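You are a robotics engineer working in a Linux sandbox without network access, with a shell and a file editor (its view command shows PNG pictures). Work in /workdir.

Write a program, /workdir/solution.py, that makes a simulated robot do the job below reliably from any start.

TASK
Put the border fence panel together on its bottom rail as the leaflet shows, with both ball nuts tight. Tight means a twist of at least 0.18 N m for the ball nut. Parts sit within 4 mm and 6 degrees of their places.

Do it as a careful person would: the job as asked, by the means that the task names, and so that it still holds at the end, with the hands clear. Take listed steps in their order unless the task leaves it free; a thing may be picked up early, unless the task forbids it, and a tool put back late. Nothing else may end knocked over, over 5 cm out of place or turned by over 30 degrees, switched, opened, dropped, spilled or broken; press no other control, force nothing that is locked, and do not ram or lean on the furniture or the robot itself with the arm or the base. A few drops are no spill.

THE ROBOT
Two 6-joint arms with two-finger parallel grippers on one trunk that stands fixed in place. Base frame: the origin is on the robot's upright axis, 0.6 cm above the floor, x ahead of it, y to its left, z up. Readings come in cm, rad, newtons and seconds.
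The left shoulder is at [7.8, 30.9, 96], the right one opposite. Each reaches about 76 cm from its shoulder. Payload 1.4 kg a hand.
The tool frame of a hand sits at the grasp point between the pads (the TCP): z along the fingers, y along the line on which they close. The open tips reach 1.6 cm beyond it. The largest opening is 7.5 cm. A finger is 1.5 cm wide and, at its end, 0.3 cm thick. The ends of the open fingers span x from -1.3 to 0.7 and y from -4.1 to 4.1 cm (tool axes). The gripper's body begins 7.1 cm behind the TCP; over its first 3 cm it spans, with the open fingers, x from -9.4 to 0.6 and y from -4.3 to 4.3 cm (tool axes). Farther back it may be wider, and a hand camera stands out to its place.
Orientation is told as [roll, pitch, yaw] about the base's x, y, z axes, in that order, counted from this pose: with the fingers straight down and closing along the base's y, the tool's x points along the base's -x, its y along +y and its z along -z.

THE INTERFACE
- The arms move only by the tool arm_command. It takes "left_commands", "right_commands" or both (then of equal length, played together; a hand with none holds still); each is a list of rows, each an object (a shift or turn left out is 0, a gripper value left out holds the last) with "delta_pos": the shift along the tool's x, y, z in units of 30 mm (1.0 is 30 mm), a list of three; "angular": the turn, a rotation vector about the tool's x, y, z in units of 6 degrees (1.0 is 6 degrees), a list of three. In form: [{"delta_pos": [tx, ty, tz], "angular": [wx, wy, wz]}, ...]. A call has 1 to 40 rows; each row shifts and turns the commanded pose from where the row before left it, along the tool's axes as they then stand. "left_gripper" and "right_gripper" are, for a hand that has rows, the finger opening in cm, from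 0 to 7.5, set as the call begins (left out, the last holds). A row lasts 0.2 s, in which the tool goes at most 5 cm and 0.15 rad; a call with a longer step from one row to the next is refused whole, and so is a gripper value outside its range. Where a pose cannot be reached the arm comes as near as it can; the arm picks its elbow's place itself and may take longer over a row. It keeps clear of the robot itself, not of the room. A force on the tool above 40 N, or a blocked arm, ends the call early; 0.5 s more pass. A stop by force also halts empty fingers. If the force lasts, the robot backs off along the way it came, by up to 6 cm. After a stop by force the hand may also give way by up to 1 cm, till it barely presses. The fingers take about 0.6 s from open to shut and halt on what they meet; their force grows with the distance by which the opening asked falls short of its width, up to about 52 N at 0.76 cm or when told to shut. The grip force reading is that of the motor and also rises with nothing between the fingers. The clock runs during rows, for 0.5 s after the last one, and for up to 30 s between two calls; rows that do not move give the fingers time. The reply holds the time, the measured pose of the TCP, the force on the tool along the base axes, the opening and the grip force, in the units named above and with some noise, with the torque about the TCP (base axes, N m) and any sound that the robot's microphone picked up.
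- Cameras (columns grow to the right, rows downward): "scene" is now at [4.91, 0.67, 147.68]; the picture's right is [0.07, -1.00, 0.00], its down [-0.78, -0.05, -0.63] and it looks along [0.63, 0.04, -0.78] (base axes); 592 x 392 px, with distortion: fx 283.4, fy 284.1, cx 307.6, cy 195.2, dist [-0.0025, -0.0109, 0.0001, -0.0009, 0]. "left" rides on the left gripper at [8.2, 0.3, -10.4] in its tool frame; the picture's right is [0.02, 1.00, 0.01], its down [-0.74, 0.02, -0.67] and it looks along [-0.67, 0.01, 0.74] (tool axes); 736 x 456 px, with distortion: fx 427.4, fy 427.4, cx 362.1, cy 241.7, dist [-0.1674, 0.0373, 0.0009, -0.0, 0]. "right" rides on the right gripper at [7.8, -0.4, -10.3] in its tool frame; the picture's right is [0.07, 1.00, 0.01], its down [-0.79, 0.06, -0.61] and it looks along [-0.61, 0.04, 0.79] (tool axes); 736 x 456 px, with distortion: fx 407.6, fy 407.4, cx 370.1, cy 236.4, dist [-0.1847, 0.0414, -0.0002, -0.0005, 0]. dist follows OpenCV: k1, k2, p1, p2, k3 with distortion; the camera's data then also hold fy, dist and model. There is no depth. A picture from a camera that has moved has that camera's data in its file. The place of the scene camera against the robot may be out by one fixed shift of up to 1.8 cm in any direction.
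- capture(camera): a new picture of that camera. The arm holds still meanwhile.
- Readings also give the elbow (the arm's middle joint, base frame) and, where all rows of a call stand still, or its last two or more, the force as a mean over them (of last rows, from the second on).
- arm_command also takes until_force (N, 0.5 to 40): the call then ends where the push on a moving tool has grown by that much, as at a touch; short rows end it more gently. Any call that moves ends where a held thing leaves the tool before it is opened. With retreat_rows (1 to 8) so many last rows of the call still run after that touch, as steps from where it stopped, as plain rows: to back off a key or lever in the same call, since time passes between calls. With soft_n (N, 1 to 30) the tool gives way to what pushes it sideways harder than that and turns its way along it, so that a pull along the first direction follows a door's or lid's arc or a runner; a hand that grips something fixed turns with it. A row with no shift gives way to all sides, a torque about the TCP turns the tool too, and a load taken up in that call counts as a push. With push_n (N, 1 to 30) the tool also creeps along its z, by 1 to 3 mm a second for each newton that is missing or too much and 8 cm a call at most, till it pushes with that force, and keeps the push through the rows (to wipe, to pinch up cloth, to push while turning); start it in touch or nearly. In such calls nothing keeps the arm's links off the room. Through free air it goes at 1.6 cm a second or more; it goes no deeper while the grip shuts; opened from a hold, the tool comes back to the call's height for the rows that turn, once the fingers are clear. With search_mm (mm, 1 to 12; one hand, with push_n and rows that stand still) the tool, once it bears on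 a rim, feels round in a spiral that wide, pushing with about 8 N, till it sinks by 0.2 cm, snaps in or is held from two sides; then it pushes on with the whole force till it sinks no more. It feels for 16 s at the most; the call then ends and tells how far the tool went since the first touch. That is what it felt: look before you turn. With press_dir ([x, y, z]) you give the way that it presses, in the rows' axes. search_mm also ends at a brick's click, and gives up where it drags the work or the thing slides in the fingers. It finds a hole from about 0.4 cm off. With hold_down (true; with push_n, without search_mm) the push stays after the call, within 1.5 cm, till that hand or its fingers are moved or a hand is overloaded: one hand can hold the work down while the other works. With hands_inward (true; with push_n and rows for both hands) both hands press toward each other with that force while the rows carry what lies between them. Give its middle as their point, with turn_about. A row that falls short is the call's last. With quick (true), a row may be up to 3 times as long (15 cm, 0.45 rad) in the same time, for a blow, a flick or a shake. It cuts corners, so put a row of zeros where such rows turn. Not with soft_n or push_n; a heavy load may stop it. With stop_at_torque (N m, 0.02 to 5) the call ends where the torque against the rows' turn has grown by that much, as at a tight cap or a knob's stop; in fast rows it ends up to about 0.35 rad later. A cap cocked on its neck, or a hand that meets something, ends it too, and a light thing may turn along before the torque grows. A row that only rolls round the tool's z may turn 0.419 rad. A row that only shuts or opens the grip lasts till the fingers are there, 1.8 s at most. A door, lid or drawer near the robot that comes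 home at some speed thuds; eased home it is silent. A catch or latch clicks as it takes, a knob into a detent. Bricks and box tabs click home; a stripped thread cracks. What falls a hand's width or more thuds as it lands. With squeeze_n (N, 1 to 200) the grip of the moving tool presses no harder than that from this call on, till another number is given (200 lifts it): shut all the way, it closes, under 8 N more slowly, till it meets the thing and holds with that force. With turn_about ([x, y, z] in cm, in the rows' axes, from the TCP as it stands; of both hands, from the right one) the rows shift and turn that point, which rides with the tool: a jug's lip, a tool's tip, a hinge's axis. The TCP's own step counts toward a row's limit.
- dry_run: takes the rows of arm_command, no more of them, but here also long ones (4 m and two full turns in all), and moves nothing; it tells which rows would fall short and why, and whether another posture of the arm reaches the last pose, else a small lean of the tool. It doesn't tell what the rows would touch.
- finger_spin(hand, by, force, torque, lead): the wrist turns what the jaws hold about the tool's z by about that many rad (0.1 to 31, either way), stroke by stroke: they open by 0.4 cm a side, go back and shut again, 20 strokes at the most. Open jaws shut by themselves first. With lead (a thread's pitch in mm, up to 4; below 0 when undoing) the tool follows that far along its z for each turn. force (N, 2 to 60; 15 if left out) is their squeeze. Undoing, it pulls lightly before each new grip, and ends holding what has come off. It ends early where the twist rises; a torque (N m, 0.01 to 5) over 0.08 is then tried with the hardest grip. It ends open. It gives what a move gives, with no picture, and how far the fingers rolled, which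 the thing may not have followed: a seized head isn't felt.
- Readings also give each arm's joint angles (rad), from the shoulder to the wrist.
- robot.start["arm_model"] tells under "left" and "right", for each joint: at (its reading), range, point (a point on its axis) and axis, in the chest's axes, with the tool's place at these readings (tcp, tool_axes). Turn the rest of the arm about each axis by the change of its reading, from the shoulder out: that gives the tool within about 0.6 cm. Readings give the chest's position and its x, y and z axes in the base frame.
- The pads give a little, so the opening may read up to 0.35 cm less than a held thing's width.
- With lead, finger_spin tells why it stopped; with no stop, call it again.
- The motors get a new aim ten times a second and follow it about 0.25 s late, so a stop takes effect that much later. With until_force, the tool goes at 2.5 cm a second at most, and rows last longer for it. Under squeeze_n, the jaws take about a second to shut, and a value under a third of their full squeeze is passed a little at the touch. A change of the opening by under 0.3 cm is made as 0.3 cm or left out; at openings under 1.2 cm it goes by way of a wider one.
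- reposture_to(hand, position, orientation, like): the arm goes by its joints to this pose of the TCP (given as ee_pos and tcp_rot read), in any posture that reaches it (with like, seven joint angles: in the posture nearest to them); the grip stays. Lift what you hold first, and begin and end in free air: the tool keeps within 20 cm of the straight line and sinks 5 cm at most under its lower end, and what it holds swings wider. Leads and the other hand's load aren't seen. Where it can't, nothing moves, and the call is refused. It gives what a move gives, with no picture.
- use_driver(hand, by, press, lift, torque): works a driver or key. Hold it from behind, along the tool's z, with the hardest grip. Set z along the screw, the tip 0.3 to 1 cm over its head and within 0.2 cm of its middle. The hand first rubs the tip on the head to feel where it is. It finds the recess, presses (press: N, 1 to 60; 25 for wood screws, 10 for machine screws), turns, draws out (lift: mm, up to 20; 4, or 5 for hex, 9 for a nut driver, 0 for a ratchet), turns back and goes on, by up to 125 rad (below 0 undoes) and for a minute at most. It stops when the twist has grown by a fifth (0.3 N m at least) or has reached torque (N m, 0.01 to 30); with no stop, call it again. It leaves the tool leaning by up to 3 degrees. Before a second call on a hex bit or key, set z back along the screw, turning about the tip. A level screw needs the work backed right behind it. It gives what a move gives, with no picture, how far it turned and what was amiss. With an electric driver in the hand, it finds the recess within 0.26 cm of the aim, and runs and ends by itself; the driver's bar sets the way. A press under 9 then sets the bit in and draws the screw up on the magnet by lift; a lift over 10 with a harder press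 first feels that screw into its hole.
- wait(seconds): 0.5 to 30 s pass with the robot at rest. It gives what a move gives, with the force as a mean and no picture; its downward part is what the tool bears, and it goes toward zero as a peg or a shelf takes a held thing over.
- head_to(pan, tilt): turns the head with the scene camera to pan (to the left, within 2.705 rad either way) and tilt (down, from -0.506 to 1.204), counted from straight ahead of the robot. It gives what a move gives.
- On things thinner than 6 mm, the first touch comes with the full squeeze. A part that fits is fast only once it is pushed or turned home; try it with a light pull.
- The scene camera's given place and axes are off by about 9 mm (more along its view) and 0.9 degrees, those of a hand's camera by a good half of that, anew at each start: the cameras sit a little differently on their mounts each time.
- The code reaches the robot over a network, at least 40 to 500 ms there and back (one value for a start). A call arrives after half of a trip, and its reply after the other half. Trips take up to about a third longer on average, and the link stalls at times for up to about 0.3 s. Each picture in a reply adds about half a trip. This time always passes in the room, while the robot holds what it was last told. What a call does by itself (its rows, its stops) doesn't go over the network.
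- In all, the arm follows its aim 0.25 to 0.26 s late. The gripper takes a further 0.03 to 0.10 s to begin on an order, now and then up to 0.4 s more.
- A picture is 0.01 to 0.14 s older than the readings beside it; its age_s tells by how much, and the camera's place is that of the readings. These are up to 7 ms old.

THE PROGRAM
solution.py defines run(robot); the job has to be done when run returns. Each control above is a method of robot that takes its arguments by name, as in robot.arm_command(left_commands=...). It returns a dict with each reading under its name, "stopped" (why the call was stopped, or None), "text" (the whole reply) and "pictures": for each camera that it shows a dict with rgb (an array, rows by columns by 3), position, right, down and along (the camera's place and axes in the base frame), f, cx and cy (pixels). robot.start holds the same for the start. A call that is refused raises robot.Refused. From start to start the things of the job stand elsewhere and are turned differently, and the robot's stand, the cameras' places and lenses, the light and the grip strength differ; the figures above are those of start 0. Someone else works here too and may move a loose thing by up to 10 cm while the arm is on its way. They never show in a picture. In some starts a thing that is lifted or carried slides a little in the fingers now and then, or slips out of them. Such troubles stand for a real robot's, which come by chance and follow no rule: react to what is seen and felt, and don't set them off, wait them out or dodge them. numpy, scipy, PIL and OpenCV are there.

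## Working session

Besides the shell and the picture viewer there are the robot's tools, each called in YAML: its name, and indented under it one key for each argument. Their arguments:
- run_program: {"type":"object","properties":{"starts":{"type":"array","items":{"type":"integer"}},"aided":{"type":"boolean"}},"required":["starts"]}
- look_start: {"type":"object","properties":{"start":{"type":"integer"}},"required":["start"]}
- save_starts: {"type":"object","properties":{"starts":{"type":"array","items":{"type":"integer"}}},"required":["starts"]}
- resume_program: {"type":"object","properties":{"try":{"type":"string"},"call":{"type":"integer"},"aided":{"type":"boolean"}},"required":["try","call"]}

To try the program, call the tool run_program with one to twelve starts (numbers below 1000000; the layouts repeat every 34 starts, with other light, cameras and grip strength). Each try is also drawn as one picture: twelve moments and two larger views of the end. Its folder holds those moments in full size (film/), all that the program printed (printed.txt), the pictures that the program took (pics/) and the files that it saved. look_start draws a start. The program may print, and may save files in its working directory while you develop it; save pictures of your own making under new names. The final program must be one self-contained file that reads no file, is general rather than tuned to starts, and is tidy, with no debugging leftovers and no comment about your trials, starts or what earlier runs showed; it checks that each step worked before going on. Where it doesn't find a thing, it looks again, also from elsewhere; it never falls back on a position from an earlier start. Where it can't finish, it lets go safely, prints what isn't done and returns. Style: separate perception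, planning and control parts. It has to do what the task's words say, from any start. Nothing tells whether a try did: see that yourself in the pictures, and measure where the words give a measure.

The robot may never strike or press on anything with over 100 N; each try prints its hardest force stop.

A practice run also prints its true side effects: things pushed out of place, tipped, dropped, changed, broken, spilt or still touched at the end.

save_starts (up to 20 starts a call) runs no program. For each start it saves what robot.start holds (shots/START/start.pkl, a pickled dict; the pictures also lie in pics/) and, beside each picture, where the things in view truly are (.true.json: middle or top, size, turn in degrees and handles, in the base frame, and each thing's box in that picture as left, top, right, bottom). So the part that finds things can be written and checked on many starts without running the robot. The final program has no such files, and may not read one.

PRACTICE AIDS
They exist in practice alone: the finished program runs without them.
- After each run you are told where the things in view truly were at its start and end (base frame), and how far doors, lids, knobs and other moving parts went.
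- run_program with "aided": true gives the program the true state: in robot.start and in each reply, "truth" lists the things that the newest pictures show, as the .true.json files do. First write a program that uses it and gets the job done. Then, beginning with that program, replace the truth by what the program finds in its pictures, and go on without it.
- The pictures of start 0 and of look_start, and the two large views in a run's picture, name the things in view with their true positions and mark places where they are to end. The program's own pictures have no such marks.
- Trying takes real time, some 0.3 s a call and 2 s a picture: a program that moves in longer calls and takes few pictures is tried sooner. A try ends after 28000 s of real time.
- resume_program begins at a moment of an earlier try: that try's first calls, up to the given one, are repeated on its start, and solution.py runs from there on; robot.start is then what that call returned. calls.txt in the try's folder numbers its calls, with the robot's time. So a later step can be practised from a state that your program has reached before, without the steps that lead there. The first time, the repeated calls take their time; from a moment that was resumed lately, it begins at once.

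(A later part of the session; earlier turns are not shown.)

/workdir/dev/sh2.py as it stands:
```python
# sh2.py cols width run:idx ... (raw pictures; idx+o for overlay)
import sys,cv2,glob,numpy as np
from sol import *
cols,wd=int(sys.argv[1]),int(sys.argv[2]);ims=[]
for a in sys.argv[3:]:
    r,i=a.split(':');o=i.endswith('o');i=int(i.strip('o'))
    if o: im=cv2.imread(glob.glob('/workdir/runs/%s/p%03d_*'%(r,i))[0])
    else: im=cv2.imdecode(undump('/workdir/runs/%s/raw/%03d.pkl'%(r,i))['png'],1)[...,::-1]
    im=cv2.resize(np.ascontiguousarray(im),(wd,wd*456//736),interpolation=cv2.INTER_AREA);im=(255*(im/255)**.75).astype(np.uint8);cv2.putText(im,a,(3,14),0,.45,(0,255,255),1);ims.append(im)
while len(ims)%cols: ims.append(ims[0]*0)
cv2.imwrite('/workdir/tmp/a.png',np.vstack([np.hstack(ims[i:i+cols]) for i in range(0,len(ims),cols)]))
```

run_program:
  starts: [5,6,7,9,15,18,14,35,37,38]
  aided: true

```text
start 5: the program ran to its end; ended at 1537 s after 798 calls; force stops 0; side effects: none; picture: runs/044_start5/film.png
truly, at the start (base frame, cm): bottom rail middle [39.8, -3.2, 76.2], turned -98.0 degrees; picket shoe middle [33.3, 29.1, 76.1], turned 12.0 degrees; plain picket middle [57.5, 33.9, 84.9], turned -20.0 degrees; bud finial middle [54.9, -20.4, 77.4], turned -100.0 degrees; picket shoe middle [60.1, 4.7, 75.2], turned 114.0 degrees; twisted picket middle [56.0, 28.3, 85.9], turned -101.0 degrees; bud finial middle [31.2, -38.9, 78.2], turned 174.0 degrees; picket shoe middle [49.5, 48.2, 75.2], turned -22.0 degrees; twisted picket middle [54.6, 22.7, 85.9], turned 75.0 degrees; bud finial middle [38.1, -35.0, 78.2], turned -138.0 degrees; picket shoe middle [59.7, 11.0, 75.2], turned -174.0 degrees; plain picket middle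 [53.1, 17.2, 84.9], turned -15.0 degrees; bud finial middle [38.2, -46.7, 78.2], turned 133.0 degrees; end post middle [47.2, 31.7, 84.2], turned -14.0 degrees; end post middle [45.2, 24.1, 84.2], turned 75.0 degrees; punched top rail middle [40.1, -29.3, 76.8], turned 162.0 degrees
truly, at the end (base frame, cm): bottom rail middle [39.8, -3.2, 76.2], turned -98.0 degrees; picket shoe middle [41.0, 5.0, 78.8], turned -8.0 degrees; plain picket middle [38.6, -11.5, 85.2], turned -8.0 degrees; bud finial middle [38.6, -11.5, 96.3], turned -98.0 degrees; picket shoe middle [38.6, -11.5, 78.8], turned 82.0 degrees; twisted picket middle [39.4, -6.0, 86.2], turned -98.0 degrees; bud finial middle [40.2, -0.5, 98.3], turned -98.0 degrees; picket shoe middle [40.2, -0.5, 78.8], turned -8.0 degrees; twisted picket middle [40.2, -0.5, 86.2], turned 82.0 degrees; bud finial middle [41.0, 5.0, 96.3], turned -98.0 degrees; picket shoe middle [39.4, -6.0, 78.8], turned 173.0 degrees; plain picket middle [41.0, 5.0, 85.2], turned -8.0 degrees; bud finial middle [39.4, -6.0, 98.3], turned 172.0 degrees; end post middle [37.8, -16.9, 84.5], turned -9.0 degrees; end post middle [41.8, 10.4, 84.5], turned 82.0 degrees; punched top rail middle [39.8, -3.2, 91.8], turned -98.0 degrees
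The panel is together and both ball nuts are tight.

start 6: the program ran to its end; ended at 2144 s after 1031 calls; force stops 0; side effects: none; picture: runs/044_start6/film.png
truly, at the start (base frame, cm): bottom rail middle [46.8, -0.5, 76.4], turned -92.0 degrees; picket shoe middle [49.0, 18.5, 76.0], turned -108.0 degrees; plain picket middle [50.0, 41.8, 85.5], turned -2.0 degrees; bud finial middle [49.9, -18.8, 77.6], turned 88.0 degrees; picket shoe middle [42.3, 23.4, 76.3], turned 111.0 degrees; twisted picket middle [50.4, 35.9, 86.5], turned 8.0 degrees; bud finial middle [55.9, -30.7, 78.5], turned 8.0 degrees; picket shoe middle [43.6, 42.8, 76.3], turned -155.0 degrees; twisted picket middle [50.7, 29.9, 86.5], turned -89.0 degrees; bud finial middle [40.8, -31.2, 78.5], turned -60.0 degrees; picket shoe middle [54.4, 34.4, 76.3], turned 93.0 degrees; plain picket middle [51.1, 24.0, 85.5], turned 4.0 degrees; bud finial middle [34.7, -8.5, 77.6], turned 177.0 degrees; end post middle [40.6, 36.4, 84.7], turned 5.0 degrees; end post middle [41.1, 28.2, 84.7], turned 95.0 degrees; punched top rail middle [44.7, -23.7, 76.9], turned -6.0 degrees
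truly, at the end (base frame, cm): bottom rail middle [46.8, -0.5, 76.4], turned -92.0 degrees; picket shoe middle [47.1, 8.1, 79.1], turned 178.0 degrees; plain picket middle [47.1, 8.1, 85.8], turned -2.0 degrees; bud finial middle [46.8, -3.3, 99.2], turned -3.0 degrees; picket shoe middle [46.7, -3.4, 79.1], turned -2.0 degrees; twisted picket middle [46.8, -3.4, 86.8], turned -2.0 degrees; bud finial middle [47.0, 2.4, 99.2], turned -3.0 degrees; picket shoe middle [46.9, 2.3, 79.1], turned -92.0 degrees; twisted picket middle [46.9, 2.4, 86.8], turned -92.0 degrees; bud finial middle [46.6, -9.1, 97.2], turned -92.0 degrees; picket shoe middle [46.6, -9.1, 79.1], turned -92.0 degrees; plain picket middle [46.6, -9.1, 85.8], turned -2.0 degrees; bud finial middle [47.1, 8.1, 97.2], turned 178.0 degrees; end post middle [46.4, -14.9, 85.0], turned -3.0 degrees; end post middle [47.3, 13.8, 85.0], turned 87.0 degrees; punched top rail middle [46.8, -0.6, 92.6], turned 88.0 degrees
The panel is together and both ball nuts are tight.

start 7: the program ran to its end; ended at 2429 s after 1121 calls; force stops 0; side effects: none; picture: runs/044_start7/film.png
truly, at the start (base frame, cm): bottom rail middle [46.5, -5.5, 76.7], turned -90.0 degrees; picket shoe middle [47.4, 43.9, 75.8], turned 54.0 degrees; plain picket middle [50.0, 35.7, 85.2], turned 103.0 degrees; bud finial middle [53.9, -34.4, 78.8], turned -46.0 degrees; picket shoe middle [44.8, 55.9, 75.8], turned -17.0 degrees; twisted picket middle [52.8, 30.4, 86.2], turned -176.0 degrees; bud finial middle [28.9, -37.6, 78.8], turned 132.0 degrees; picket shoe middle [73.1, 37.2, 75.8], turned -85.0 degrees; twisted picket middle [50.5, 26.3, 86.2], turned 12.0 degrees; bud finial middle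 [37.6, -35.7, 78.8], turned 120.0 degrees; picket shoe middle [26.5, 2.5, 75.8], turned -156.0 degrees; plain picket middle [53.2, 19.2, 85.2], turned 98.0 degrees; bud finial middle [48.6, -51.4, 78.8], turned -86.0 degrees; end post middle [43.7, 31.1, 84.5], turned 92.0 degrees; end post middle [44.0, 23.4, 84.5], turned 92.0 degrees; punched top rail middle [42.6, -26.7, 77.6], turned -12.0 degrees
truly, at the end (base frame, cm): bottom rail middle [46.5, -5.5, 76.7], turned -90.0 degrees; picket shoe middle [46.5, -2.9, 79.3], turned -1.0 degrees; plain picket middle [46.4, -13.6, 85.5], turned -180.0 degrees; bud finial middle [46.5, -2.9, 98.1], turned -90.0 degrees; picket shoe middle [46.5, -8.2, 79.3], turned -90.0 degrees; twisted picket middle [46.4, -8.2, 86.5], turned 180.0 degrees; bud finial middle [46.4, -8.2, 98.1], turned 90.0 degrees; picket shoe middle [46.4, -13.6, 79.3], turned -89.0 degrees; twisted picket middle [46.5, -2.8, 86.5], turned 0.0 degrees; bud finial middle [46.4, -13.6, 96.2], turned 88.0 degrees; picket shoe middle [46.5, 2.5, 79.3], turned -90.0 degrees; plain picket middle [46.5, 2.5, 85.5], turned 90.0 degrees; bud finial middle [46.5, 2.6, 96.2], turned -90.0 degrees; end post middle [46.4, -19.0, 84.8], turned 88.0 degrees; end post middle [46.5, 7.9, 84.8], turned -2.0 degrees; punched top rail middle [46.4, -5.5, 91.9], turned 90.0 degrees
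Setback: the fingers do not get round the picket shoe.
Setback: the fingers do not get round the picket shoe.
Setback: the fingers do not get round the picket shoe.
Setback: the plain picket is not where it was put.
The panel is together and both ball nuts are tight.

start 9: the program ran to its end; ended at 1175 s after 602 calls; force stops 0; side effects: none; picture: runs/044_start9/film.png
truly, at the start (base frame, cm): bottom rail middle [41.9, 3.8, 75.3], turned -89.0 degrees; picket shoe middle [27.9, 1.6, 74.3], turned -161.0 degrees; plain picket middle [42.0, 47.9, 84.4], turned -164.0 degrees; bud finial middle [32.6, -5.4, 76.5], turned -165.0 degrees; picket shoe middle [58.4, 15.1, 74.3], turned -54.0 degrees; twisted picket middle [43.5, 42.1, 85.4], turned -160.0 degrees; bud finial middle [37.1, -34.8, 77.5], turned 22.0 degrees; picket shoe middle [39.5, 28.5, 75.2], turned 148.0 degrees; twisted picket middle [42.6, 35.3, 85.4], turned 19.0 degrees; bud finial middle [47.6, -28.8, 77.5], turned 96.0 degrees; picket shoe middle [31.7, 47.0, 75.2], turned 81.0 degrees; plain picket middle [46.6, 30.6, 84.4], turned -69.0 degrees; bud finial middle [30.8, -29.6, 76.5], turned -33.0 degrees; end post middle [33.8, 40.6, 83.6], turned -77.0 degrees; end post middle [35.9, 32.7, 83.6], turned 105.0 degrees; punched top rail middle [47.0, -19.0, 76.1], turned 8.0 degrees
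truly, at the end (base frame, cm): bottom rail middle [41.9, 3.8, 75.3], turned -89.0 degrees; picket shoe middle [41.8, 12.5, 78.0], turned -89.0 degrees; plain picket middle [41.8, 12.5, 84.7], turned -179.0 degrees; bud finial middle [32.6, -5.4, 76.5], turned -165.0 degrees; picket shoe middle [42.0, 6.7, 78.0], turned 2.0 degrees; twisted picket middle [41.9, 6.7, 85.7], turned -179.0 degrees; bud finial middle [37.1, -34.8, 77.5], turned 22.0 degrees; picket shoe middle [42.1, -4.8, 78.0], turned -90.0 degrees; twisted picket middle [42.0, 1.0, 85.7], turned 1.0 degrees; bud finial middle [47.6, -28.8, 77.5], turned 96.0 degrees; picket shoe middle [41.9, 0.9, 78.0], turned 91.0 degrees; plain picket middle [42.0, -4.8, 84.7], turned -89.0 degrees; bud finial middle [30.8, -29.6, 76.5], turned -33.0 degrees; end post middle [41.8, 18.2, 83.9], turned -91.0 degrees; end post middle [42.1, -10.6, 83.9], turned 90.0 degrees; punched top rail middle [42.0, 3.9, 91.5], turned 91.0 degrees
Setback: the ball nut is not to be seen where it was.
Setback: the ball nut is not to be seen where it was.
Not done: the ball nut at +14 cm is not in place; the bud finial at -8 cm is not in place; the bud finial at +8 cm is not in place; the bud finial at -3 cm is not in place; the bud finial at +3 cm is not in place.

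start 15: the program ran to its end; ended at 1768 s after 792 calls; force stops 0; side effects: none; picture: runs/044_start15/film.png
truly, at the start (base frame, cm): bottom rail middle [45.9, 3.1, 75.5], turned -82.0 degrees; picket shoe middle [23.6, 35.6, 74.6], turned -5.0 degrees; plain picket middle [48.6, 44.2, 83.7], turned -89.0 degrees; bud finial middle [51.8, -14.6, 76.6], turned 38.0 degrees; picket shoe middle [34.2, 16.0, 74.6], turned 6.0 degrees; twisted picket middle [48.5, 38.7, 84.7], turned 91.0 degrees; bud finial middle [38.0, -38.1, 77.5], turned -46.0 degrees; picket shoe middle [27.9, 45.8, 75.4], turned -84.0 degrees; twisted picket middle [45.5, 33.3, 84.7], turned -118.0 degrees; bud finial middle [49.0, -27.3, 77.5], turned 169.0 degrees; picket shoe middle [41.3, 47.5, 75.4], turned -151.0 degrees; plain picket middle [48.1, 27.9, 83.7], turned 174.0 degrees; bud finial middle [44.3, -28.8, 77.5], turned 12.0 degrees; end post middle [39.6, 40.1, 83.0], turned 88.0 degrees; end post middle [39.4, 32.6, 83.0], turned -1.0 degrees; punched top rail middle [50.3, -21.2, 75.9], turned 167.0 degrees
truly, at the end (base frame, cm): bottom rail middle [45.9, 3.1, 75.5], turned -82.0 degrees; picket shoe middle [46.3, 0.5, 77.9], turned -82.0 degrees; plain picket middle [44.9, 10.9, 84.0], turned -83.0 degrees; bud finial middle [46.3, 0.5, 96.3], turned -83.0 degrees; picket shoe middle [44.9, 10.9, 77.9], turned 8.0 degrees; twisted picket middle [45.6, 5.7, 85.0], turned 98.0 degrees; bud finial middle [45.6, 5.6, 96.3], turned 8.0 degrees; picket shoe middle [45.6, 5.7, 77.9], turned -172.0 degrees; twisted picket middle [46.3, 0.5, 85.0], turned -82.0 degrees; bud finial middle [47.0, -4.6, 94.4], turned -172.0 degrees; picket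 shoe middle [47.0, -4.6, 77.9], turned -81.0 degrees; plain picket middle [47.0, -4.7, 84.0], turned -172.0 degrees; bud finial middle [44.9, 10.9, 94.4], turned 7.0 degrees; end post middle [47.7, -9.9, 83.3], turned 96.0 degrees; end post middle [44.2, 16.1, 83.3], turned -84.0 degrees; punched top rail middle [45.9, 3.1, 90.2], turned -82.0 degrees
The panel is together and both ball nuts are tight.

start 18: the program ran to its end; ended at 1517 s after 906 calls; force stops 0; side effects: none; picture: runs/044_start18/film.png
truly, at the start (base frame, cm): bottom rail middle [46.0, -10.5, 76.2], turned -109.0 degrees; picket shoe middle [44.2, 31.5, 76.2], turned -61.0 degrees; plain picket middle [55.3, 29.2, 84.8], turned -12.0 degrees; bud finial middle [44.1, -53.5, 78.3], turned -153.0 degrees; picket shoe middle [40.8, 43.1, 75.3], turned 151.0 degrees; twisted picket middle [54.4, 23.6, 85.8], turned 85.0 degrees; bud finial middle [63.1, -45.6, 77.4], turned 152.0 degrees; picket shoe middle [31.0, -0.4, 75.3], turned -37.0 degrees; twisted picket middle [53.6, 18.0, 85.8], turned 166.0 degrees; bud finial middle [37.1, -40.4, 78.3], turned -22.0 degrees; picket shoe middle [49.0, 8.8, 76.2], turned 113.0 degrees; plain picket middle [52.8, 12.4, 84.8], turned 166.0 degrees; bud finial middle [27.6, -16.4, 77.4], turned -24.0 degrees; end post middle [45.4, 26.0, 84.1], turned 81.0 degrees; end post middle [44.3, 18.3, 84.1], turned -101.0 degrees; punched top rail middle [40.3, -34.1, 77.1], turned -2.0 degrees
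truly, at the end (base frame, cm): bottom rail middle [46.0, -10.5, 76.2], turned -109.0 degrees; picket shoe middle [43.4, -18.2, 78.8], turned -19.0 degrees; plain picket middle [48.6, -2.7, 85.1], turned -19.0 degrees; bud finial middle [43.4, -18.2, 96.0], turned -109.0 degrees; picket shoe middle [46.9, -7.9, 78.8], turned 162.0 degrees; twisted picket middle [46.8, -7.9, 86.1], turned 72.0 degrees; bud finial middle [46.8, -7.9, 97.9], turned 162.0 degrees; picket shoe middle [48.6, -2.7, 78.8], turned -19.0 degrees; twisted picket middle [45.1, -13.0, 86.1], turned 161.0 degrees; bud finial middle [48.6, -2.8, 96.0], turned -19.0 degrees; picket shoe middle [45.1, -13.1, 78.8], turned 72.0 degrees; plain picket middle [43.4, -18.2, 85.1], turned 161.0 degrees; bud finial middle [45.1, -13.0, 97.9], turned -108.0 degrees; end post middle [50.3, 2.5, 84.4], turned 70.0 degrees; end post middle [41.6, -23.4, 84.4], turned 160.0 degrees; punched top rail middle [46.0, -10.5, 91.6], turned 72.0 degrees
The panel is together and both ball nuts are tight.

start 14: the program ran to its end; ended at 2183 s after 990 calls; force stops 0; side effects: none; picture: runs/044_start14/film.png
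truly, at the start (base frame, cm): bottom rail middle [54.5, 6.4, 76.2], turned -80.0 degrees; picket shoe middle [46.0, 46.5, 76.1], turned 45.0 degrees; plain picket middle [51.5, 46.9, 84.7], turned 89.0 degrees; bud finial middle [46.9, -30.0, 78.3], turned -50.0 degrees; picket shoe middle [30.3, 29.4, 76.1], turned -120.0 degrees; twisted picket middle [51.4, 41.4, 85.7], turned 176.0 degrees; bud finial middle [71.9, -32.0, 77.3], turned 24.0 degrees; picket shoe middle [39.8, 9.2, 75.3], turned -71.0 degrees; twisted picket middle [51.2, 35.8, 85.7], turned 177.0 degrees; bud finial middle [48.9, -25.2, 78.3], turned 147.0 degrees; picket shoe middle [24.5, 38.3, 75.3], turned 33.0 degrees; plain picket middle [51.1, 30.2, 84.7], turned 89.0 degrees; bud finial middle [39.3, -4.5, 77.3], turned 122.0 degrees; end post middle [42.3, 42.6, 84.0], turned -2.0 degrees; end post middle [42.1, 34.9, 84.0], turned 89.0 degrees; punched top rail middle [50.8, -17.0, 77.0], turned -170.0 degrees
truly, at the end (base frame, cm): bottom rail middle [54.5, 6.4, 76.2], turned -80.0 degrees; picket shoe middle [56.0, -1.6, 78.7], turned -80.0 degrees; plain picket middle [55.9, -1.6, 85.0], turned 100.0 degrees; bud finial middle [55.9, -1.6, 95.7], turned -80.0 degrees; picket shoe middle [55.0, 3.7, 78.7], turned -79.0 degrees; twisted picket middle [55.0, 3.7, 86.0], turned -170.0 degrees; bud finial middle [55.0, 3.7, 97.7], turned 10.0 degrees; picket shoe middle [53.1, 14.3, 78.7], turned 10.0 degrees; twisted picket middle [54.1, 9.0, 86.0], turned -170.0 degrees; bud finial middle [54.0, 9.0, 97.7], turned -80.0 degrees; picket shoe middle [54.0, 9.0, 78.7], turned 100.0 degrees; plain picket middle [53.1, 14.3, 85.0], turned 100.0 degrees; bud finial middle [53.1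, 14.4, 95.7], turned -170.0 degrees; end post middle [56.9, -7.0, 84.3], turned 10.0 degrees; end post middle [52.1, 19.7, 84.3], turned 99.0 degrees; punched top rail middle [54.5, 6.4, 91.4], turned -80.0 degrees
Setback: the picket shoe is not to be seen where it was.
The panel is together and both ball nuts are tight.

start 35: the program ran to its end; ended at 1488 s after 785 calls; force stops 0; side effects: none; picture: runs/044_start35/film.png
truly, at the start (base frame, cm): bottom rail middle [42.4, 3.8, 75.0], turned -80.0 degrees; picket shoe middle [25.8, 14.2, 74.0], turned 51.0 degrees; plain picket middle [46.4, 45.6, 84.1], turned 99.0 degrees; bud finial middle [53.9, 0.9, 76.2], turned 62.0 degrees; picket shoe middle [23.6, 39.6, 74.9], turned -85.0 degrees; twisted picket middle [47.0, 39.6, 85.2], turned 91.0 degrees; bud finial middle [40.5, -44.7, 77.2], turned 83.0 degrees; picket shoe middle [41.5, 39.5, 74.9], turned -179.0 degrees; twisted picket middle [50.3, 32.1, 85.2], turned 112.0 degrees; bud finial middle [41.8, -29.9, 77.2], turned -93.0 degrees; picket shoe middle [30.8, 7.1, 74.0], turned -81.0 degrees; plain picket middle [48.2, 27.7, 84.1], turned 96.0 degrees; bud finial middle [28.5, -43.9, 76.2], turned 76.0 degrees; end post middle [37.1, 39.8, 83.4], turned -81.0 degrees; end post middle [37.9, 31.6, 83.4], turned 96.0 degrees; punched top rail middle [45.1, -23.6, 75.4], turned -166.0 degrees
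truly, at the end (base frame, cm): bottom rail middle [42.4, 3.8, 75.0], turned -80.0 degrees; picket shoe middle [41.9, 6.6, 77.7], turned 101.0 degrees; plain picket middle [40.9, 12.4, 84.4], turned -80.0 degrees; bud finial middle [42.9, 1.0, 98.1], turned -169.0 degrees; picket shoe middle [42.9, 1.0, 77.7], turned 101.0 degrees; twisted picket middle [41.9, 6.7, 85.5], turned 11.0 degrees; bud finial middle [44.0, -4.7, 96.0], turned 100.0 degrees; picket shoe middle [44.0, -4.8, 77.7], turned 100.0 degrees; twisted picket middle [42.9, 1.0, 85.5], turned 11.0 degrees; bud finial middle [40.9, 12.4, 96.0], turned -80.0 degrees; picket shoe middle [40.9, 12.4, 77.7], turned 11.0 degrees; plain picket middle [44.0, -4.7, 84.4], turned 100.0 degrees; bud finial middle [41.9, 6.6, 98.1], turned -169.0 degrees; end post middle [45.0, -10.4, 83.7], turned -81.0 degrees; end post middle [39.8, 18.1, 83.7], turned 9.0 degrees; punched top rail middle [42.4, 3.9, 91.3], turned -79.0 degrees
The panel is together and both ball nuts are tight.

start 37: the program ran to its end; ended at 2106 s after 1040 calls; force stops 0; side effects: none; picture: runs/044_start37/film.png
truly, at the start (base frame, cm): bottom rail middle [48.3, 3.3, 75.5], turned -67.0 degrees; picket shoe middle [34.2, 39.0, 75.5], turned -117.0 degrees; plain picket middle [49.6, 46.0, 83.8], turned -90.0 degrees; bud finial middle [39.0, -24.8, 77.6], turned -175.0 degrees; picket shoe middle [32.3, 16.0, 74.7], turned -140.0 degrees; twisted picket middle [49.9, 40.6, 84.8], turned 94.0 degrees; bud finial middle [34.9, -35.2, 76.7], turned -57.0 degrees; picket shoe middle [33.4, 56.4, 74.7], turned 168.0 degrees; twisted picket middle [50.3, 35.2, 84.8], turned 94.0 degrees; bud finial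 middle [50.5, -25.3, 77.6], turned 25.0 degrees; picket shoe middle [33.4, 10.2, 74.7], turned 109.0 degrees; plain picket middle [50.7, 29.7, 83.8], turned 179.0 degrees; bud finial middle [70.3, -37.9, 76.7], turned -126.0 degrees; end post middle [41.0, 41.0, 83.1], turned 95.0 degrees; end post middle [41.5, 33.5, 83.1], turned 1.0 degrees; punched top rail middle [49.7, -19.5, 76.3], turned 7.0 degrees
truly, at the end (base frame, cm): bottom rail middle [54.4, 6.4, 75.5], turned -71.0 degrees; picket shoe middle [57.0, -1.0, 78.0], turned -71.0 degrees; plain picket middle [57.0, -1.0, 84.1], turned -71.0 degrees; bud finial middle [51.9, 13.9, 94.6], turned -71.0 degrees; picket shoe middle [51.8, 13.9, 78.0], turned -71.0 degrees; twisted picket middle [55.3, 3.9, 85.1], turned 109.0 degrees; bud finial middle [53.5, 8.9, 96.4], turned 19.0 degrees; picket shoe middle [55.2, 3.9, 78.0], turned 19.0 degrees; twisted picket middle [53.5, 8.9, 85.1], turned 109.0 degrees; bud finial middle [55.3, 4.0, 96.4], turned 18.0 degrees; picket shoe middle [53.5, 8.9, 78.0], turned -161.0 degrees; plain picket middle [51.8, 13.9, 84.1], turned -161.0 degrees; bud finial middle [57.0, -1.0, 94.6], turned -72.0 degrees; end post middle [58.7, -6.0, 83.4], turned 108.0 degrees; end post middle [50.1, 18.8, 83.4], turned -72.0 degrees; punched top rail middle [54.4, 6.4, 90.3], turned 109.0 degrees
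Setback: the bottom rail was moved while the arms took their bearings from it.
The panel is together and both ball nuts are tight.

start 38: the program ran to its end; ended at 2290 s after 1311 calls; force stops 0; side effects: none; picture: runs/044_start38/film.png
truly, at the start (base frame, cm): bottom rail middle [40.2, 8.5, 75.3], turned -66.0 degrees; picket shoe middle [24.8, 23.6, 74.4], turned -32.0 degrees; plain picket middle [40.5, 48.6, 83.7], turned 92.0 degrees; bud finial middle [41.0, -41.2, 76.5], turned 43.0 degrees; picket shoe middle [47.9, 46.7, 74.4], turned 66.0 degrees; twisted picket middle [43.4, 41.6, 84.6], turned 11.0 degrees; bud finial middle [25.9, -29.4, 77.3], turned 123.0 degrees; picket shoe middle [25.1, 11.9, 74.4], turned -68.0 degrees; twisted picket middle [41.8, 37.7, 84.6], turned 2.0 degrees; bud finial middle [37.3, -26.7, 77.3], turned 33.0 degrees; picket shoe middle [25.1, 50.0, 75.3], turned -109.0 degrees; plain picket middle [42.4, 32.3, 83.7], turned 97.0 degrees; bud finial middle [66.6, -33.0, 76.5], turned 91.0 degrees; end post middle [32.1, 43.2, 83.0], turned 98.0 degrees; end post middle [33.0, 35.7, 83.0], turned -175.0 degrees; punched top rail middle [38.6, -15.9, 76.0], turned 0.0 degrees
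truly, at the end (base frame, cm): bottom rail middle [40.2, 8.5, 75.3], turned -66.0 degrees; picket shoe middle [41.3, 6.2, 77.8], turned 114.0 degrees; plain picket middle [37.0, 15.8, 84.0], turned 114.0 degrees; bud finial middle [39.1, 11.0, 96.4], turned 24.0 degrees; picket shoe middle [43.5, 1.3, 77.8], turned 24.0 degrees; twisted picket middle [41.3, 6.1, 84.9], turned -64.0 degrees; bud finial middle [37.8, -26.6, 77.3], turned 99.0 degrees; picket shoe middle [39.1, 10.9, 77.8], turned -65.0 degrees; twisted picket middle [39.2, 11.0, 84.9], turned -65.0 degrees; bud finial middle [37.0, 15.8, 94.5], turned 115.0 degrees; picket shoe middle [37.0, 15.8, 77.8], turned -155.0 degrees; plain picket middle [43.5, 1.3, 84.0], turned 114.0 degrees; bud finial middle [43.5, 1.3, 94.5], turned 114.0 degrees; end post middle [45.6, -3.5, 83.3], turned 23.0 degrees; end post middle [34.8, 20.6, 83.3], turned 113.0 degrees; punched top rail middle [40.2, 8.6, 90.2], turned -66.0 degrees
Setback: the punched top rail is not in the fingers.
Setback: the bud finial does not go in.
Setback: the bud finial does not go in.
Setback: the bud finial does not go in.
Setback: the bud finial does not go in.
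Setback: the bud finial does not go in.
Setback: the bud finial does not go in.
Setback: the right arm cannot reach that far.
Not done: the bud finial at +3 cm is not in place.
```

```bash
cd /workdir/dev; grep -E "MOVE|SETBACK|PUT" ../runs/044_start9/log.txt | tail -12 | cut -c1-200; ./R 044_start9 530 602 "settle|CHECK" 230 | tail -50
```

```text
[362 643] MOVE end post left [35.62 32.73 91.05] cost 0.1 hold [-0.   -0.37 13.49] tilt 40 open 3.2 14.0
[378 676] PUT end post (14.0, np.float64(0.13)) true [14.01 -0.05 10.21] yaw -1 tilt 0 | believed [14.01 -0.02 10.24] yaw -0.5 lean 0.2
[379 676] MOVE punched top rail right [ 46.88 -18.86  76.11] cost 0.3 hold [2.28 0.   0.74] tilt 34 open 4.2 0
[391 701] MOVE punched top rail right [ 46.73 -18.96  79.38] cost 0.0 hold [ 2.26 -0.    0.67] tilt 34 open 3.8 0
[423 740] PUT punched top rail (0, np.float64(0.18)) true [-0.1  0.1 17.6] yaw 0 tilt 0 | believed [-0.04  0.06 17.62] yaw -0.0 lean 0.9
[424 740] MOVE ball nut right [ 37.37 -45.45  74.99] cost 1.6 hold [-0.32  0.05  2.97] tilt 55 open 4.9 -14.0
[437 762] MOVE ball nut right [ 37.36 -45.49  78.45] cost 0.6 hold [-0.34  0.04  2.93] tilt 55 open 4.3 -14.0
[458 799] PUT ball nut (-14.0, np.float64(0.64)) no truth
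[554 1018] MOVE ball nut right [ 63.96 -37.52  74.92] cost 4.3 hold [-1.5   0.17  2.41] tilt 105 open 4.2 [ 36.87 -49.28  74.59]
[557 1030] SETBACK the ball nut is not to be seen where it was
[567 1061] MOVE ball nut right [ 63.81 -37.45  75.01] cost 4.2 hold [-0.35  0.1   2.57] tilt 116 open 4.2 [ 36.47 -57.49  74.59]
[570 1070] SETBACK the ball nut is not to be seen where it was
[537 991]    stroke 4.05 0.03 0.04 h 0.05 true [-14.01   0.15  20.13] yaw 42 tilt 0 | believed [-14.13  -0.05  20.18] yaw 36.8 lean 0.5
[538 991] pic 113 left d0.02/0.11 bo:0.87/2 pu:0.73/6 nu:0.94/0
[544 1005]    stroke 0.81 0.55 0.06 h 0.03 true [-14.01   0.15  20.13] yaw -28 tilt 0 | believed [-14.16  -0.06  20.17] yaw 36.8 lean 0.5
[545 1005] pic 114 left d0.06/0.11 pu:0.76/4 nu:0.94/4
[550 1013]    stroke 0.00 0.51 0.05 h 0.08 true [-14.01   0.15  20.13] yaw -31 tilt 0 | believed [-14.1   -0.02  20.21] yaw 36.8 lean 0.4
[551 1013] pic 115 left d0.08/0.09 pu:0.84/11 nu:0.97/1
[553 1018] CHECKPOINT  real 1582s
[554 1018] MOVE ball nut right [ 63.96 -37.52  74.92] cost 4.3 hold [-1.5   0.17  2.41] tilt 105 open 4.2 [ 36.87 -49.28  74.59]
[554 1018] pic 116 scene  !bo:0.87/6 !ba:0.76/1 !bo:0.99/2 !fi:0.96/0 !fi:0.87/0 !fi:0.92/0 !fi:0.82/1 !nu:0.84/1
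[557 1030] SETBACK the ball nut is not to be seen where it was
[557 1030] pic 117 right d0.02/0.20 nu:0.71/4
[557 1030] CHECKPOINT  real 1600s
[558 1030] pic 118 scene  !bo:0.92/9 !ba:0.76/1 !bo:0.97/2 !fi:0.96/0 !fi:0.83/0 !fi:0.90/0 !fi:0.82/0 !nu:0.48/0 !nu:0.74/1
[561 1046] pic 119 scene  !bo:0.87/5 !ba:0.83/4 !bo:0.96/3 !fi:0.96/0 !fi:0.88/0 !fi:0.91/0 !fi:0.82/0 !nu:0.59/0 !nu:0.75/2
[564 1054] pic 120 right d0.07/0.17 fi:0.92/2 fi:0.89/1 fi:0.99/1 nu:0.82/4
[567 1061] MOVE ball nut right [ 63.81 -37.45  75.01] cost 4.2 hold [-0.35  0.1   2.57] tilt 116 open 4.2 [ 36.47 -57.49  74.59]
[567 1061] pic 121 right d0.06/0.16 fi:0.93/1 nu:0.75/4
[570 1070] SETBACK the ball nut is not to be seen where it was
[570 1070] pic 122 right d0.02/0.19 nu:0.67/3
[570 1070] CHECKPOINT  real 1643s
[571 1070] pic 123 scene  !bo:0.90/8 !ba:0.79/4 !bo:0.97/1 !fi:0.96/0 !fi:0.87/0 !fi:0.91/0 !fi:0.82/0 !nu:0.46/1 !nu:0.69/0
[573 1081] pic 124 scene  !bo:0.87/6 !ba:0.81/4 !bo:0.97/1 !fi:0.96/0 !fi:0.87/0 !fi:0.91/0 !fi:0.82/0 !nu:0.49/1 !sh:0.64/1
[576 1089] pic 125 right d0.06/0.16 fi:0.99/1 fi:0.93/2 fi:0.88/3 nu:0.90/11
[579 1096] pic 126 left d0.04/0.15 ba:0.94/5
[582 1101] pic 127 right d0.05/0.14 bo:0.92/1 fi:0.90/1 fi:0.99/2 fi:0.93/3 nu:0.78/5
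[585 1113] pic 128 scene  !bo:0.87/5 !ba:0.78/4 !bo:0.98/1 !fi:0.96/0 !fi:0.87/0 !fi:0.91/0 !fi:0.82/0 !nu:0.79/0
[588 1120] pic 129 right d0.04/0.16 bo:0.90/1 nu:0.66/4
[588 1120] CHECKPOINT  real 1694s
[589 1120] pic 130 scene  !bo:0.86/7 !ba:0.79/4 !bo:0.98/1 !fi:0.96/0 !fi:0.86/0 !fi:0.90/0 !fi:0.82/0
[591 1129] pic 131 scene  !bo:0.87/8 !ba:0.77/4 !bo:0.98/1 !fi:0.95/0 !fi:0.87/0 !fi:0.91/0 !fi:0.82/0 !nu:0.79/0
[594 1136] pic 132 right d0.06/0.17 nu:0.79/3
[594 1136] CHECKPOINT  real 1711s
[595 1136] pic 133 scene  !bo:0.89/7 !ba:0.78/3 !bo:0.96/5 !fi:0.96/0 !fi:0.84/0 !fi:0.95/0 !fi:0.82/0
[597 1146] pic 134 scene  !bo:0.86/5 !ba:0.78/4 !bo:0.98/1 !fi:0.96/0 !fi:0.87/0 !fi:0.91/0 !fi:0.82/0 !nu:0.79/0
[600 1152] pic 135 right d0.00/0.15 !bo:0.66/15
[601 1152] pic 136 scene  !bo:0.86/5 !ba:0.78/4 !bo:0.98/0 fi:0.81/1 fi:0.83/0 po:0.71/0
[601 1152] CHECKPOINT  real 1747s
[601 1152] CHECKPOINT end real 1747s
```

```bash
cd /workdir/dev; grep -E "MOVE|SETBACK|PUT|doubt" ../runs/044_start38/log.txt | grep -n "" | tail -62 | head -36 | cut -c1-200
```

```text
47:[487 884] PUT ball nut (-14.0, np.float64(0.57)) true [-14.     0.08  20.98] yaw -23 tilt 0 | believed [-13.97   0.05  20.98] yaw -8.6 lean 0.1
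48:[581 1109] MOVE ball nut right [ 61.17 -27.6   75.05] cost 2.8 hold [-0.37  0.11  2.39] tilt 109 open 4.6 [27.86 -3.97 74.71]
49:[594 1133] MOVE ball nut right [ 60.74 -27.54  78.48] cost 1.1 hold [-0.29  0.01  2.55] tilt 110 open 4.0 [26.73 -6.96 74.71]
50:[604 1151] PUT ball nut None no truth
51:[605 1151] MOVE ball nut right [27.02 -5.22 75.15] cost 0.4 hold [-0.38  0.    2.65] tilt 72 open 4.6 14.0
52:[617 1171] MOVE ball nut right [26.89 -5.4  78.48] cost 0.0 hold [-0.35 -0.01  2.49] tilt 72 open 4.0 14.0
53:[621 1179] doubt 0.08662738511959864 true [13.89  0.2  22.36] yaw 4 tilt 1 | believed [13.87  0.17 22.38] yaw 15.1 lean 0.5
54:[633 1199] PUT ball nut (14.0, np.float64(0.55)) true [13.94  0.06 20.98] yaw 25 tilt 0 | believed [14.21  0.15 20.94] yaw 36.6 lean 0.9
55:[778 1482] MOVE bud finial left [ 37.15 -26.83  77.38] cost 0.3 hold [ 0.   -0.52  1.64] tilt 46 open 3.5 -8.4
56:[794 1514] MOVE bud finial left [ 37.29 -26.81  80.78] cost 0.1 hold [-0.   -0.58  1.56] tilt 45 open 3.0 -8.4
57:[798 1522] doubt 0.08065806850042335 true [-8.35  0.01 24.48] yaw 0 tilt 2 | believed [-8.4  -0.1  24.47] yaw -0.0 lean 1.4
58:[809 1536] PUT bud finial (-8.4, np.float64(0.21)) true [-8.45  0.05 22.15] yaw 1 tilt 0 | believed [-8.52  0.1  22.1 ] yaw 1.7 lean 0.6
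59:[810 1536] MOVE bud finial right [ 66.62 -33.23  76.5 ] cost 0.0 hold [0.49 0.   1.75] tilt 40 open 3.5 8.4
60:[821 1554] MOVE bud finial right [ 66.36 -33.14  79.93] cost 0.0 hold [0.33 0.01 1.74] tilt 42 open 3.0 8.4
61:[826 1566] doubt 0.0818373712296487 true [ 8.43  0.19 24.58] yaw 0 tilt 2 | believed [ 8.4   0.02 24.64] yaw -0.2 lean 0.5
62:[838 1584] PUT bud finial (8.4, np.float64(0.08)) true [ 8.39  0.09 22.15] yaw 0 tilt 0 | believed [ 8.36  0.06 22.13] yaw 0.4 lean 0.4
63:[839 1584] MOVE bud finial right [ 40.86 -41.4   76.52] cost 0.1 hold [ 0.48 -0.    1.74] tilt 40 open 3.5 -2.8
64:[848 1601] MOVE bud finial right [ 40.5  -41.32  79.8 ] cost 0.0 hold [0.53 0.01 1.72] tilt 41 open 3.1 -2.8
65:[852 1611] doubt 0.07913592740248522 true [-3.03 -0.04 26.6 ] yaw 0 tilt 1 | believed [-3.02 -0.09 26.65] yaw 0.2 lean 0.6
66:[863 1624] PUT bud finial (-2.8, np.float64(0.12)) true [-2.89  0.01 24.16] yaw 0 tilt 0 | believed [-2.88  0.03 24.11] yaw -0.3 lean 0.6
67:[864 1624] MOVE bud finial right [ 25.82 -29.61  77.38] cost 1.9 hold [0.35 0.2  1.78] tilt 34 open 3.4 2.8
68:[873 1641] MOVE bud finial right [ 25.71 -29.51  80.71] cost 0.3 hold [0.34 0.21 1.75] tilt 35 open 3.7 2.8
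69:[877 1650] doubt 0.07327782039416099 true [ 2.88  0.22 26.28] yaw 30 tilt 6 | believed [ 2.83  0.13 26.27] yaw 0.3 lean 0.6
70:[892 1673] doubt 0.07455020528862823 true [ 2.7   0.07 26.17] yaw 30 tilt 4 | believed [ 2.65 -0.02 26.16] yaw -0.1 lean 1.1
71:[911 1701] doubt 0.3132057673538501 true [ 2.65  0.21 26.38] yaw 30 tilt 1 | believed [ 3.2   0.3  26.32] yaw -0.2 lean 0.5
72:[931 1728] doubt 0.02608617274779891 true [ 2.04 -0.1  26.28] yaw 30 tilt 1 | believed [ 1.93 -0.03 26.32] yaw 1.5 lean 2.1
73:[940 1741] SETBACK the bud finial does not go in
74:[941 1743] MOVE bud finial right [41.26  6.01 99.56] cost 0.2 hold [0.58 0.34 2.07] tilt 27 open 3.0 2.8
75:[946 1751] doubt 0.07391233513219125 true [ 2.8   0.03 26.6 ] yaw 29 tilt 2 | believed [ 2.78 -0.06 26.65] yaw 0.1 lean 0.9
76:[961 1774] doubt 0.09593508697530699 true [ 2.95 -0.15 26.38] yaw 28 tilt 1 | believed [ 2.67  0.09 26.47] yaw -0.3 lean 1.6
77:[977 1794] doubt 0.02296919529059116 true [ 2.46  0.06 26.7 ] yaw 29 tilt 3 | believed [ 2.51  0.05 26.68] yaw 0.3 lean 1.0
78:[994 1822] doubt 0.03164246374624313 true [ 2.67 -0.26 27.02] yaw 28 tilt 6 | believed [ 2.69 -0.33 27.08] yaw 0.7 lean 1.8
79:[1001 1834] SETBACK the bud finial does not go in
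80:[1002 1836] MOVE bud finial right [ 41.6    6.2  100.05] cost 0.5 hold [0.37 0.2  2.09] tilt 26 open 3.0 2.8
81:[1007 1844] doubt 0.07777080714504296 true [ 2.65  0.21 27.02] yaw 27 tilt 2 | believed [ 2.67  0.19 27.11] yaw -0.4 lean 3.2
82:[1025 1870] doubt 0.10559003077525456 true [ 2.87  0.46 26.7 ] yaw 27 tilt 2 | believed [ 2.7   0.57 26.8 ] yaw -0.6 lean 0.2
```

```bash
cd /workdir/dev; ./R 044_start38 864 880 "xx" 200; python3 sh2.py 3 600 044_start9:117o 044_start9:120o 044_start9:122o 044_start9:125o 044_start9:129o 044_start9:132o
```

```text
[864 1624] MOVE bud finial right [ 25.82 -29.61  77.38] cost 1.9 hold [0.35 0.2  1.78] tilt 34 open 3.4 2.8
[864 1624] pic 178 scene  !bo:0.94/7 !ba:0.69/2 !bo:0.95/1 !fi:0.73/1
[867 1633]    settle 0 0.85 [-0.06 -0.19  0.02] -> [-0.06 -0.19  0.02] F [0.76 0.2  1.23]
[867 1633] pic 179 right d0.03/0.15 fi:0.93/5
[868 1636]    settle 0 0.44 [ 0.01 -0.03 -0.03] -> [ 0.01 -0.03 -0.03] F [-1.7 -0.8  2.2]
[873 1641] pic 180 right d0.00/0.15 fi:0.79/1
[873 1641] CHECKPOINT  real 2558s
[873 1641] MOVE bud finial right [ 25.71 -29.51  80.71] cost 0.3 hold [0.34 0.21 1.75] tilt 35 open 3.7 2.8
[877 1650] doubt 0.07327782039416099 true [ 2.88  0.22 26.28] yaw 30 tilt 6 | believed [ 2.83  0.13 26.27] yaw 0.3 lean 0.6
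[877 1650] pic 181 right d0.03/0.16 bo:1.00/0 tw:0.91/1 fi:0.57/4 fi:0.80/1 nu:0.90/1 po:0.95/0 pl:0.94/0 tw:0.85/0 !sh:0.35/1 fi:0.81/5 fi:0.83/3 nu:0.84/1 pu:0.82/4
[878 1652]    settle 1 0.84 [-0.18  0.    0.05] -> [0.05 0.02 0.18] F [4.8 5.  0.6]
[880 1653]    depth [0.24 0.22 0.15] [  2.56  15.89  29.79  -9.87 -11.39   8.84]
[880 1653] pic 182 right d0.10/0.08 bo:1.00/3 tw:0.87/6 fi:0.59/1 fi:0.74/7 nu:0.96/8 po:0.93/13 pl:0.95/3 tw:0.82/1 !sh:0.35/1 fi:0.78/4 fi:0.82/4 !nu:0.60/19 pu:0.85/18
```

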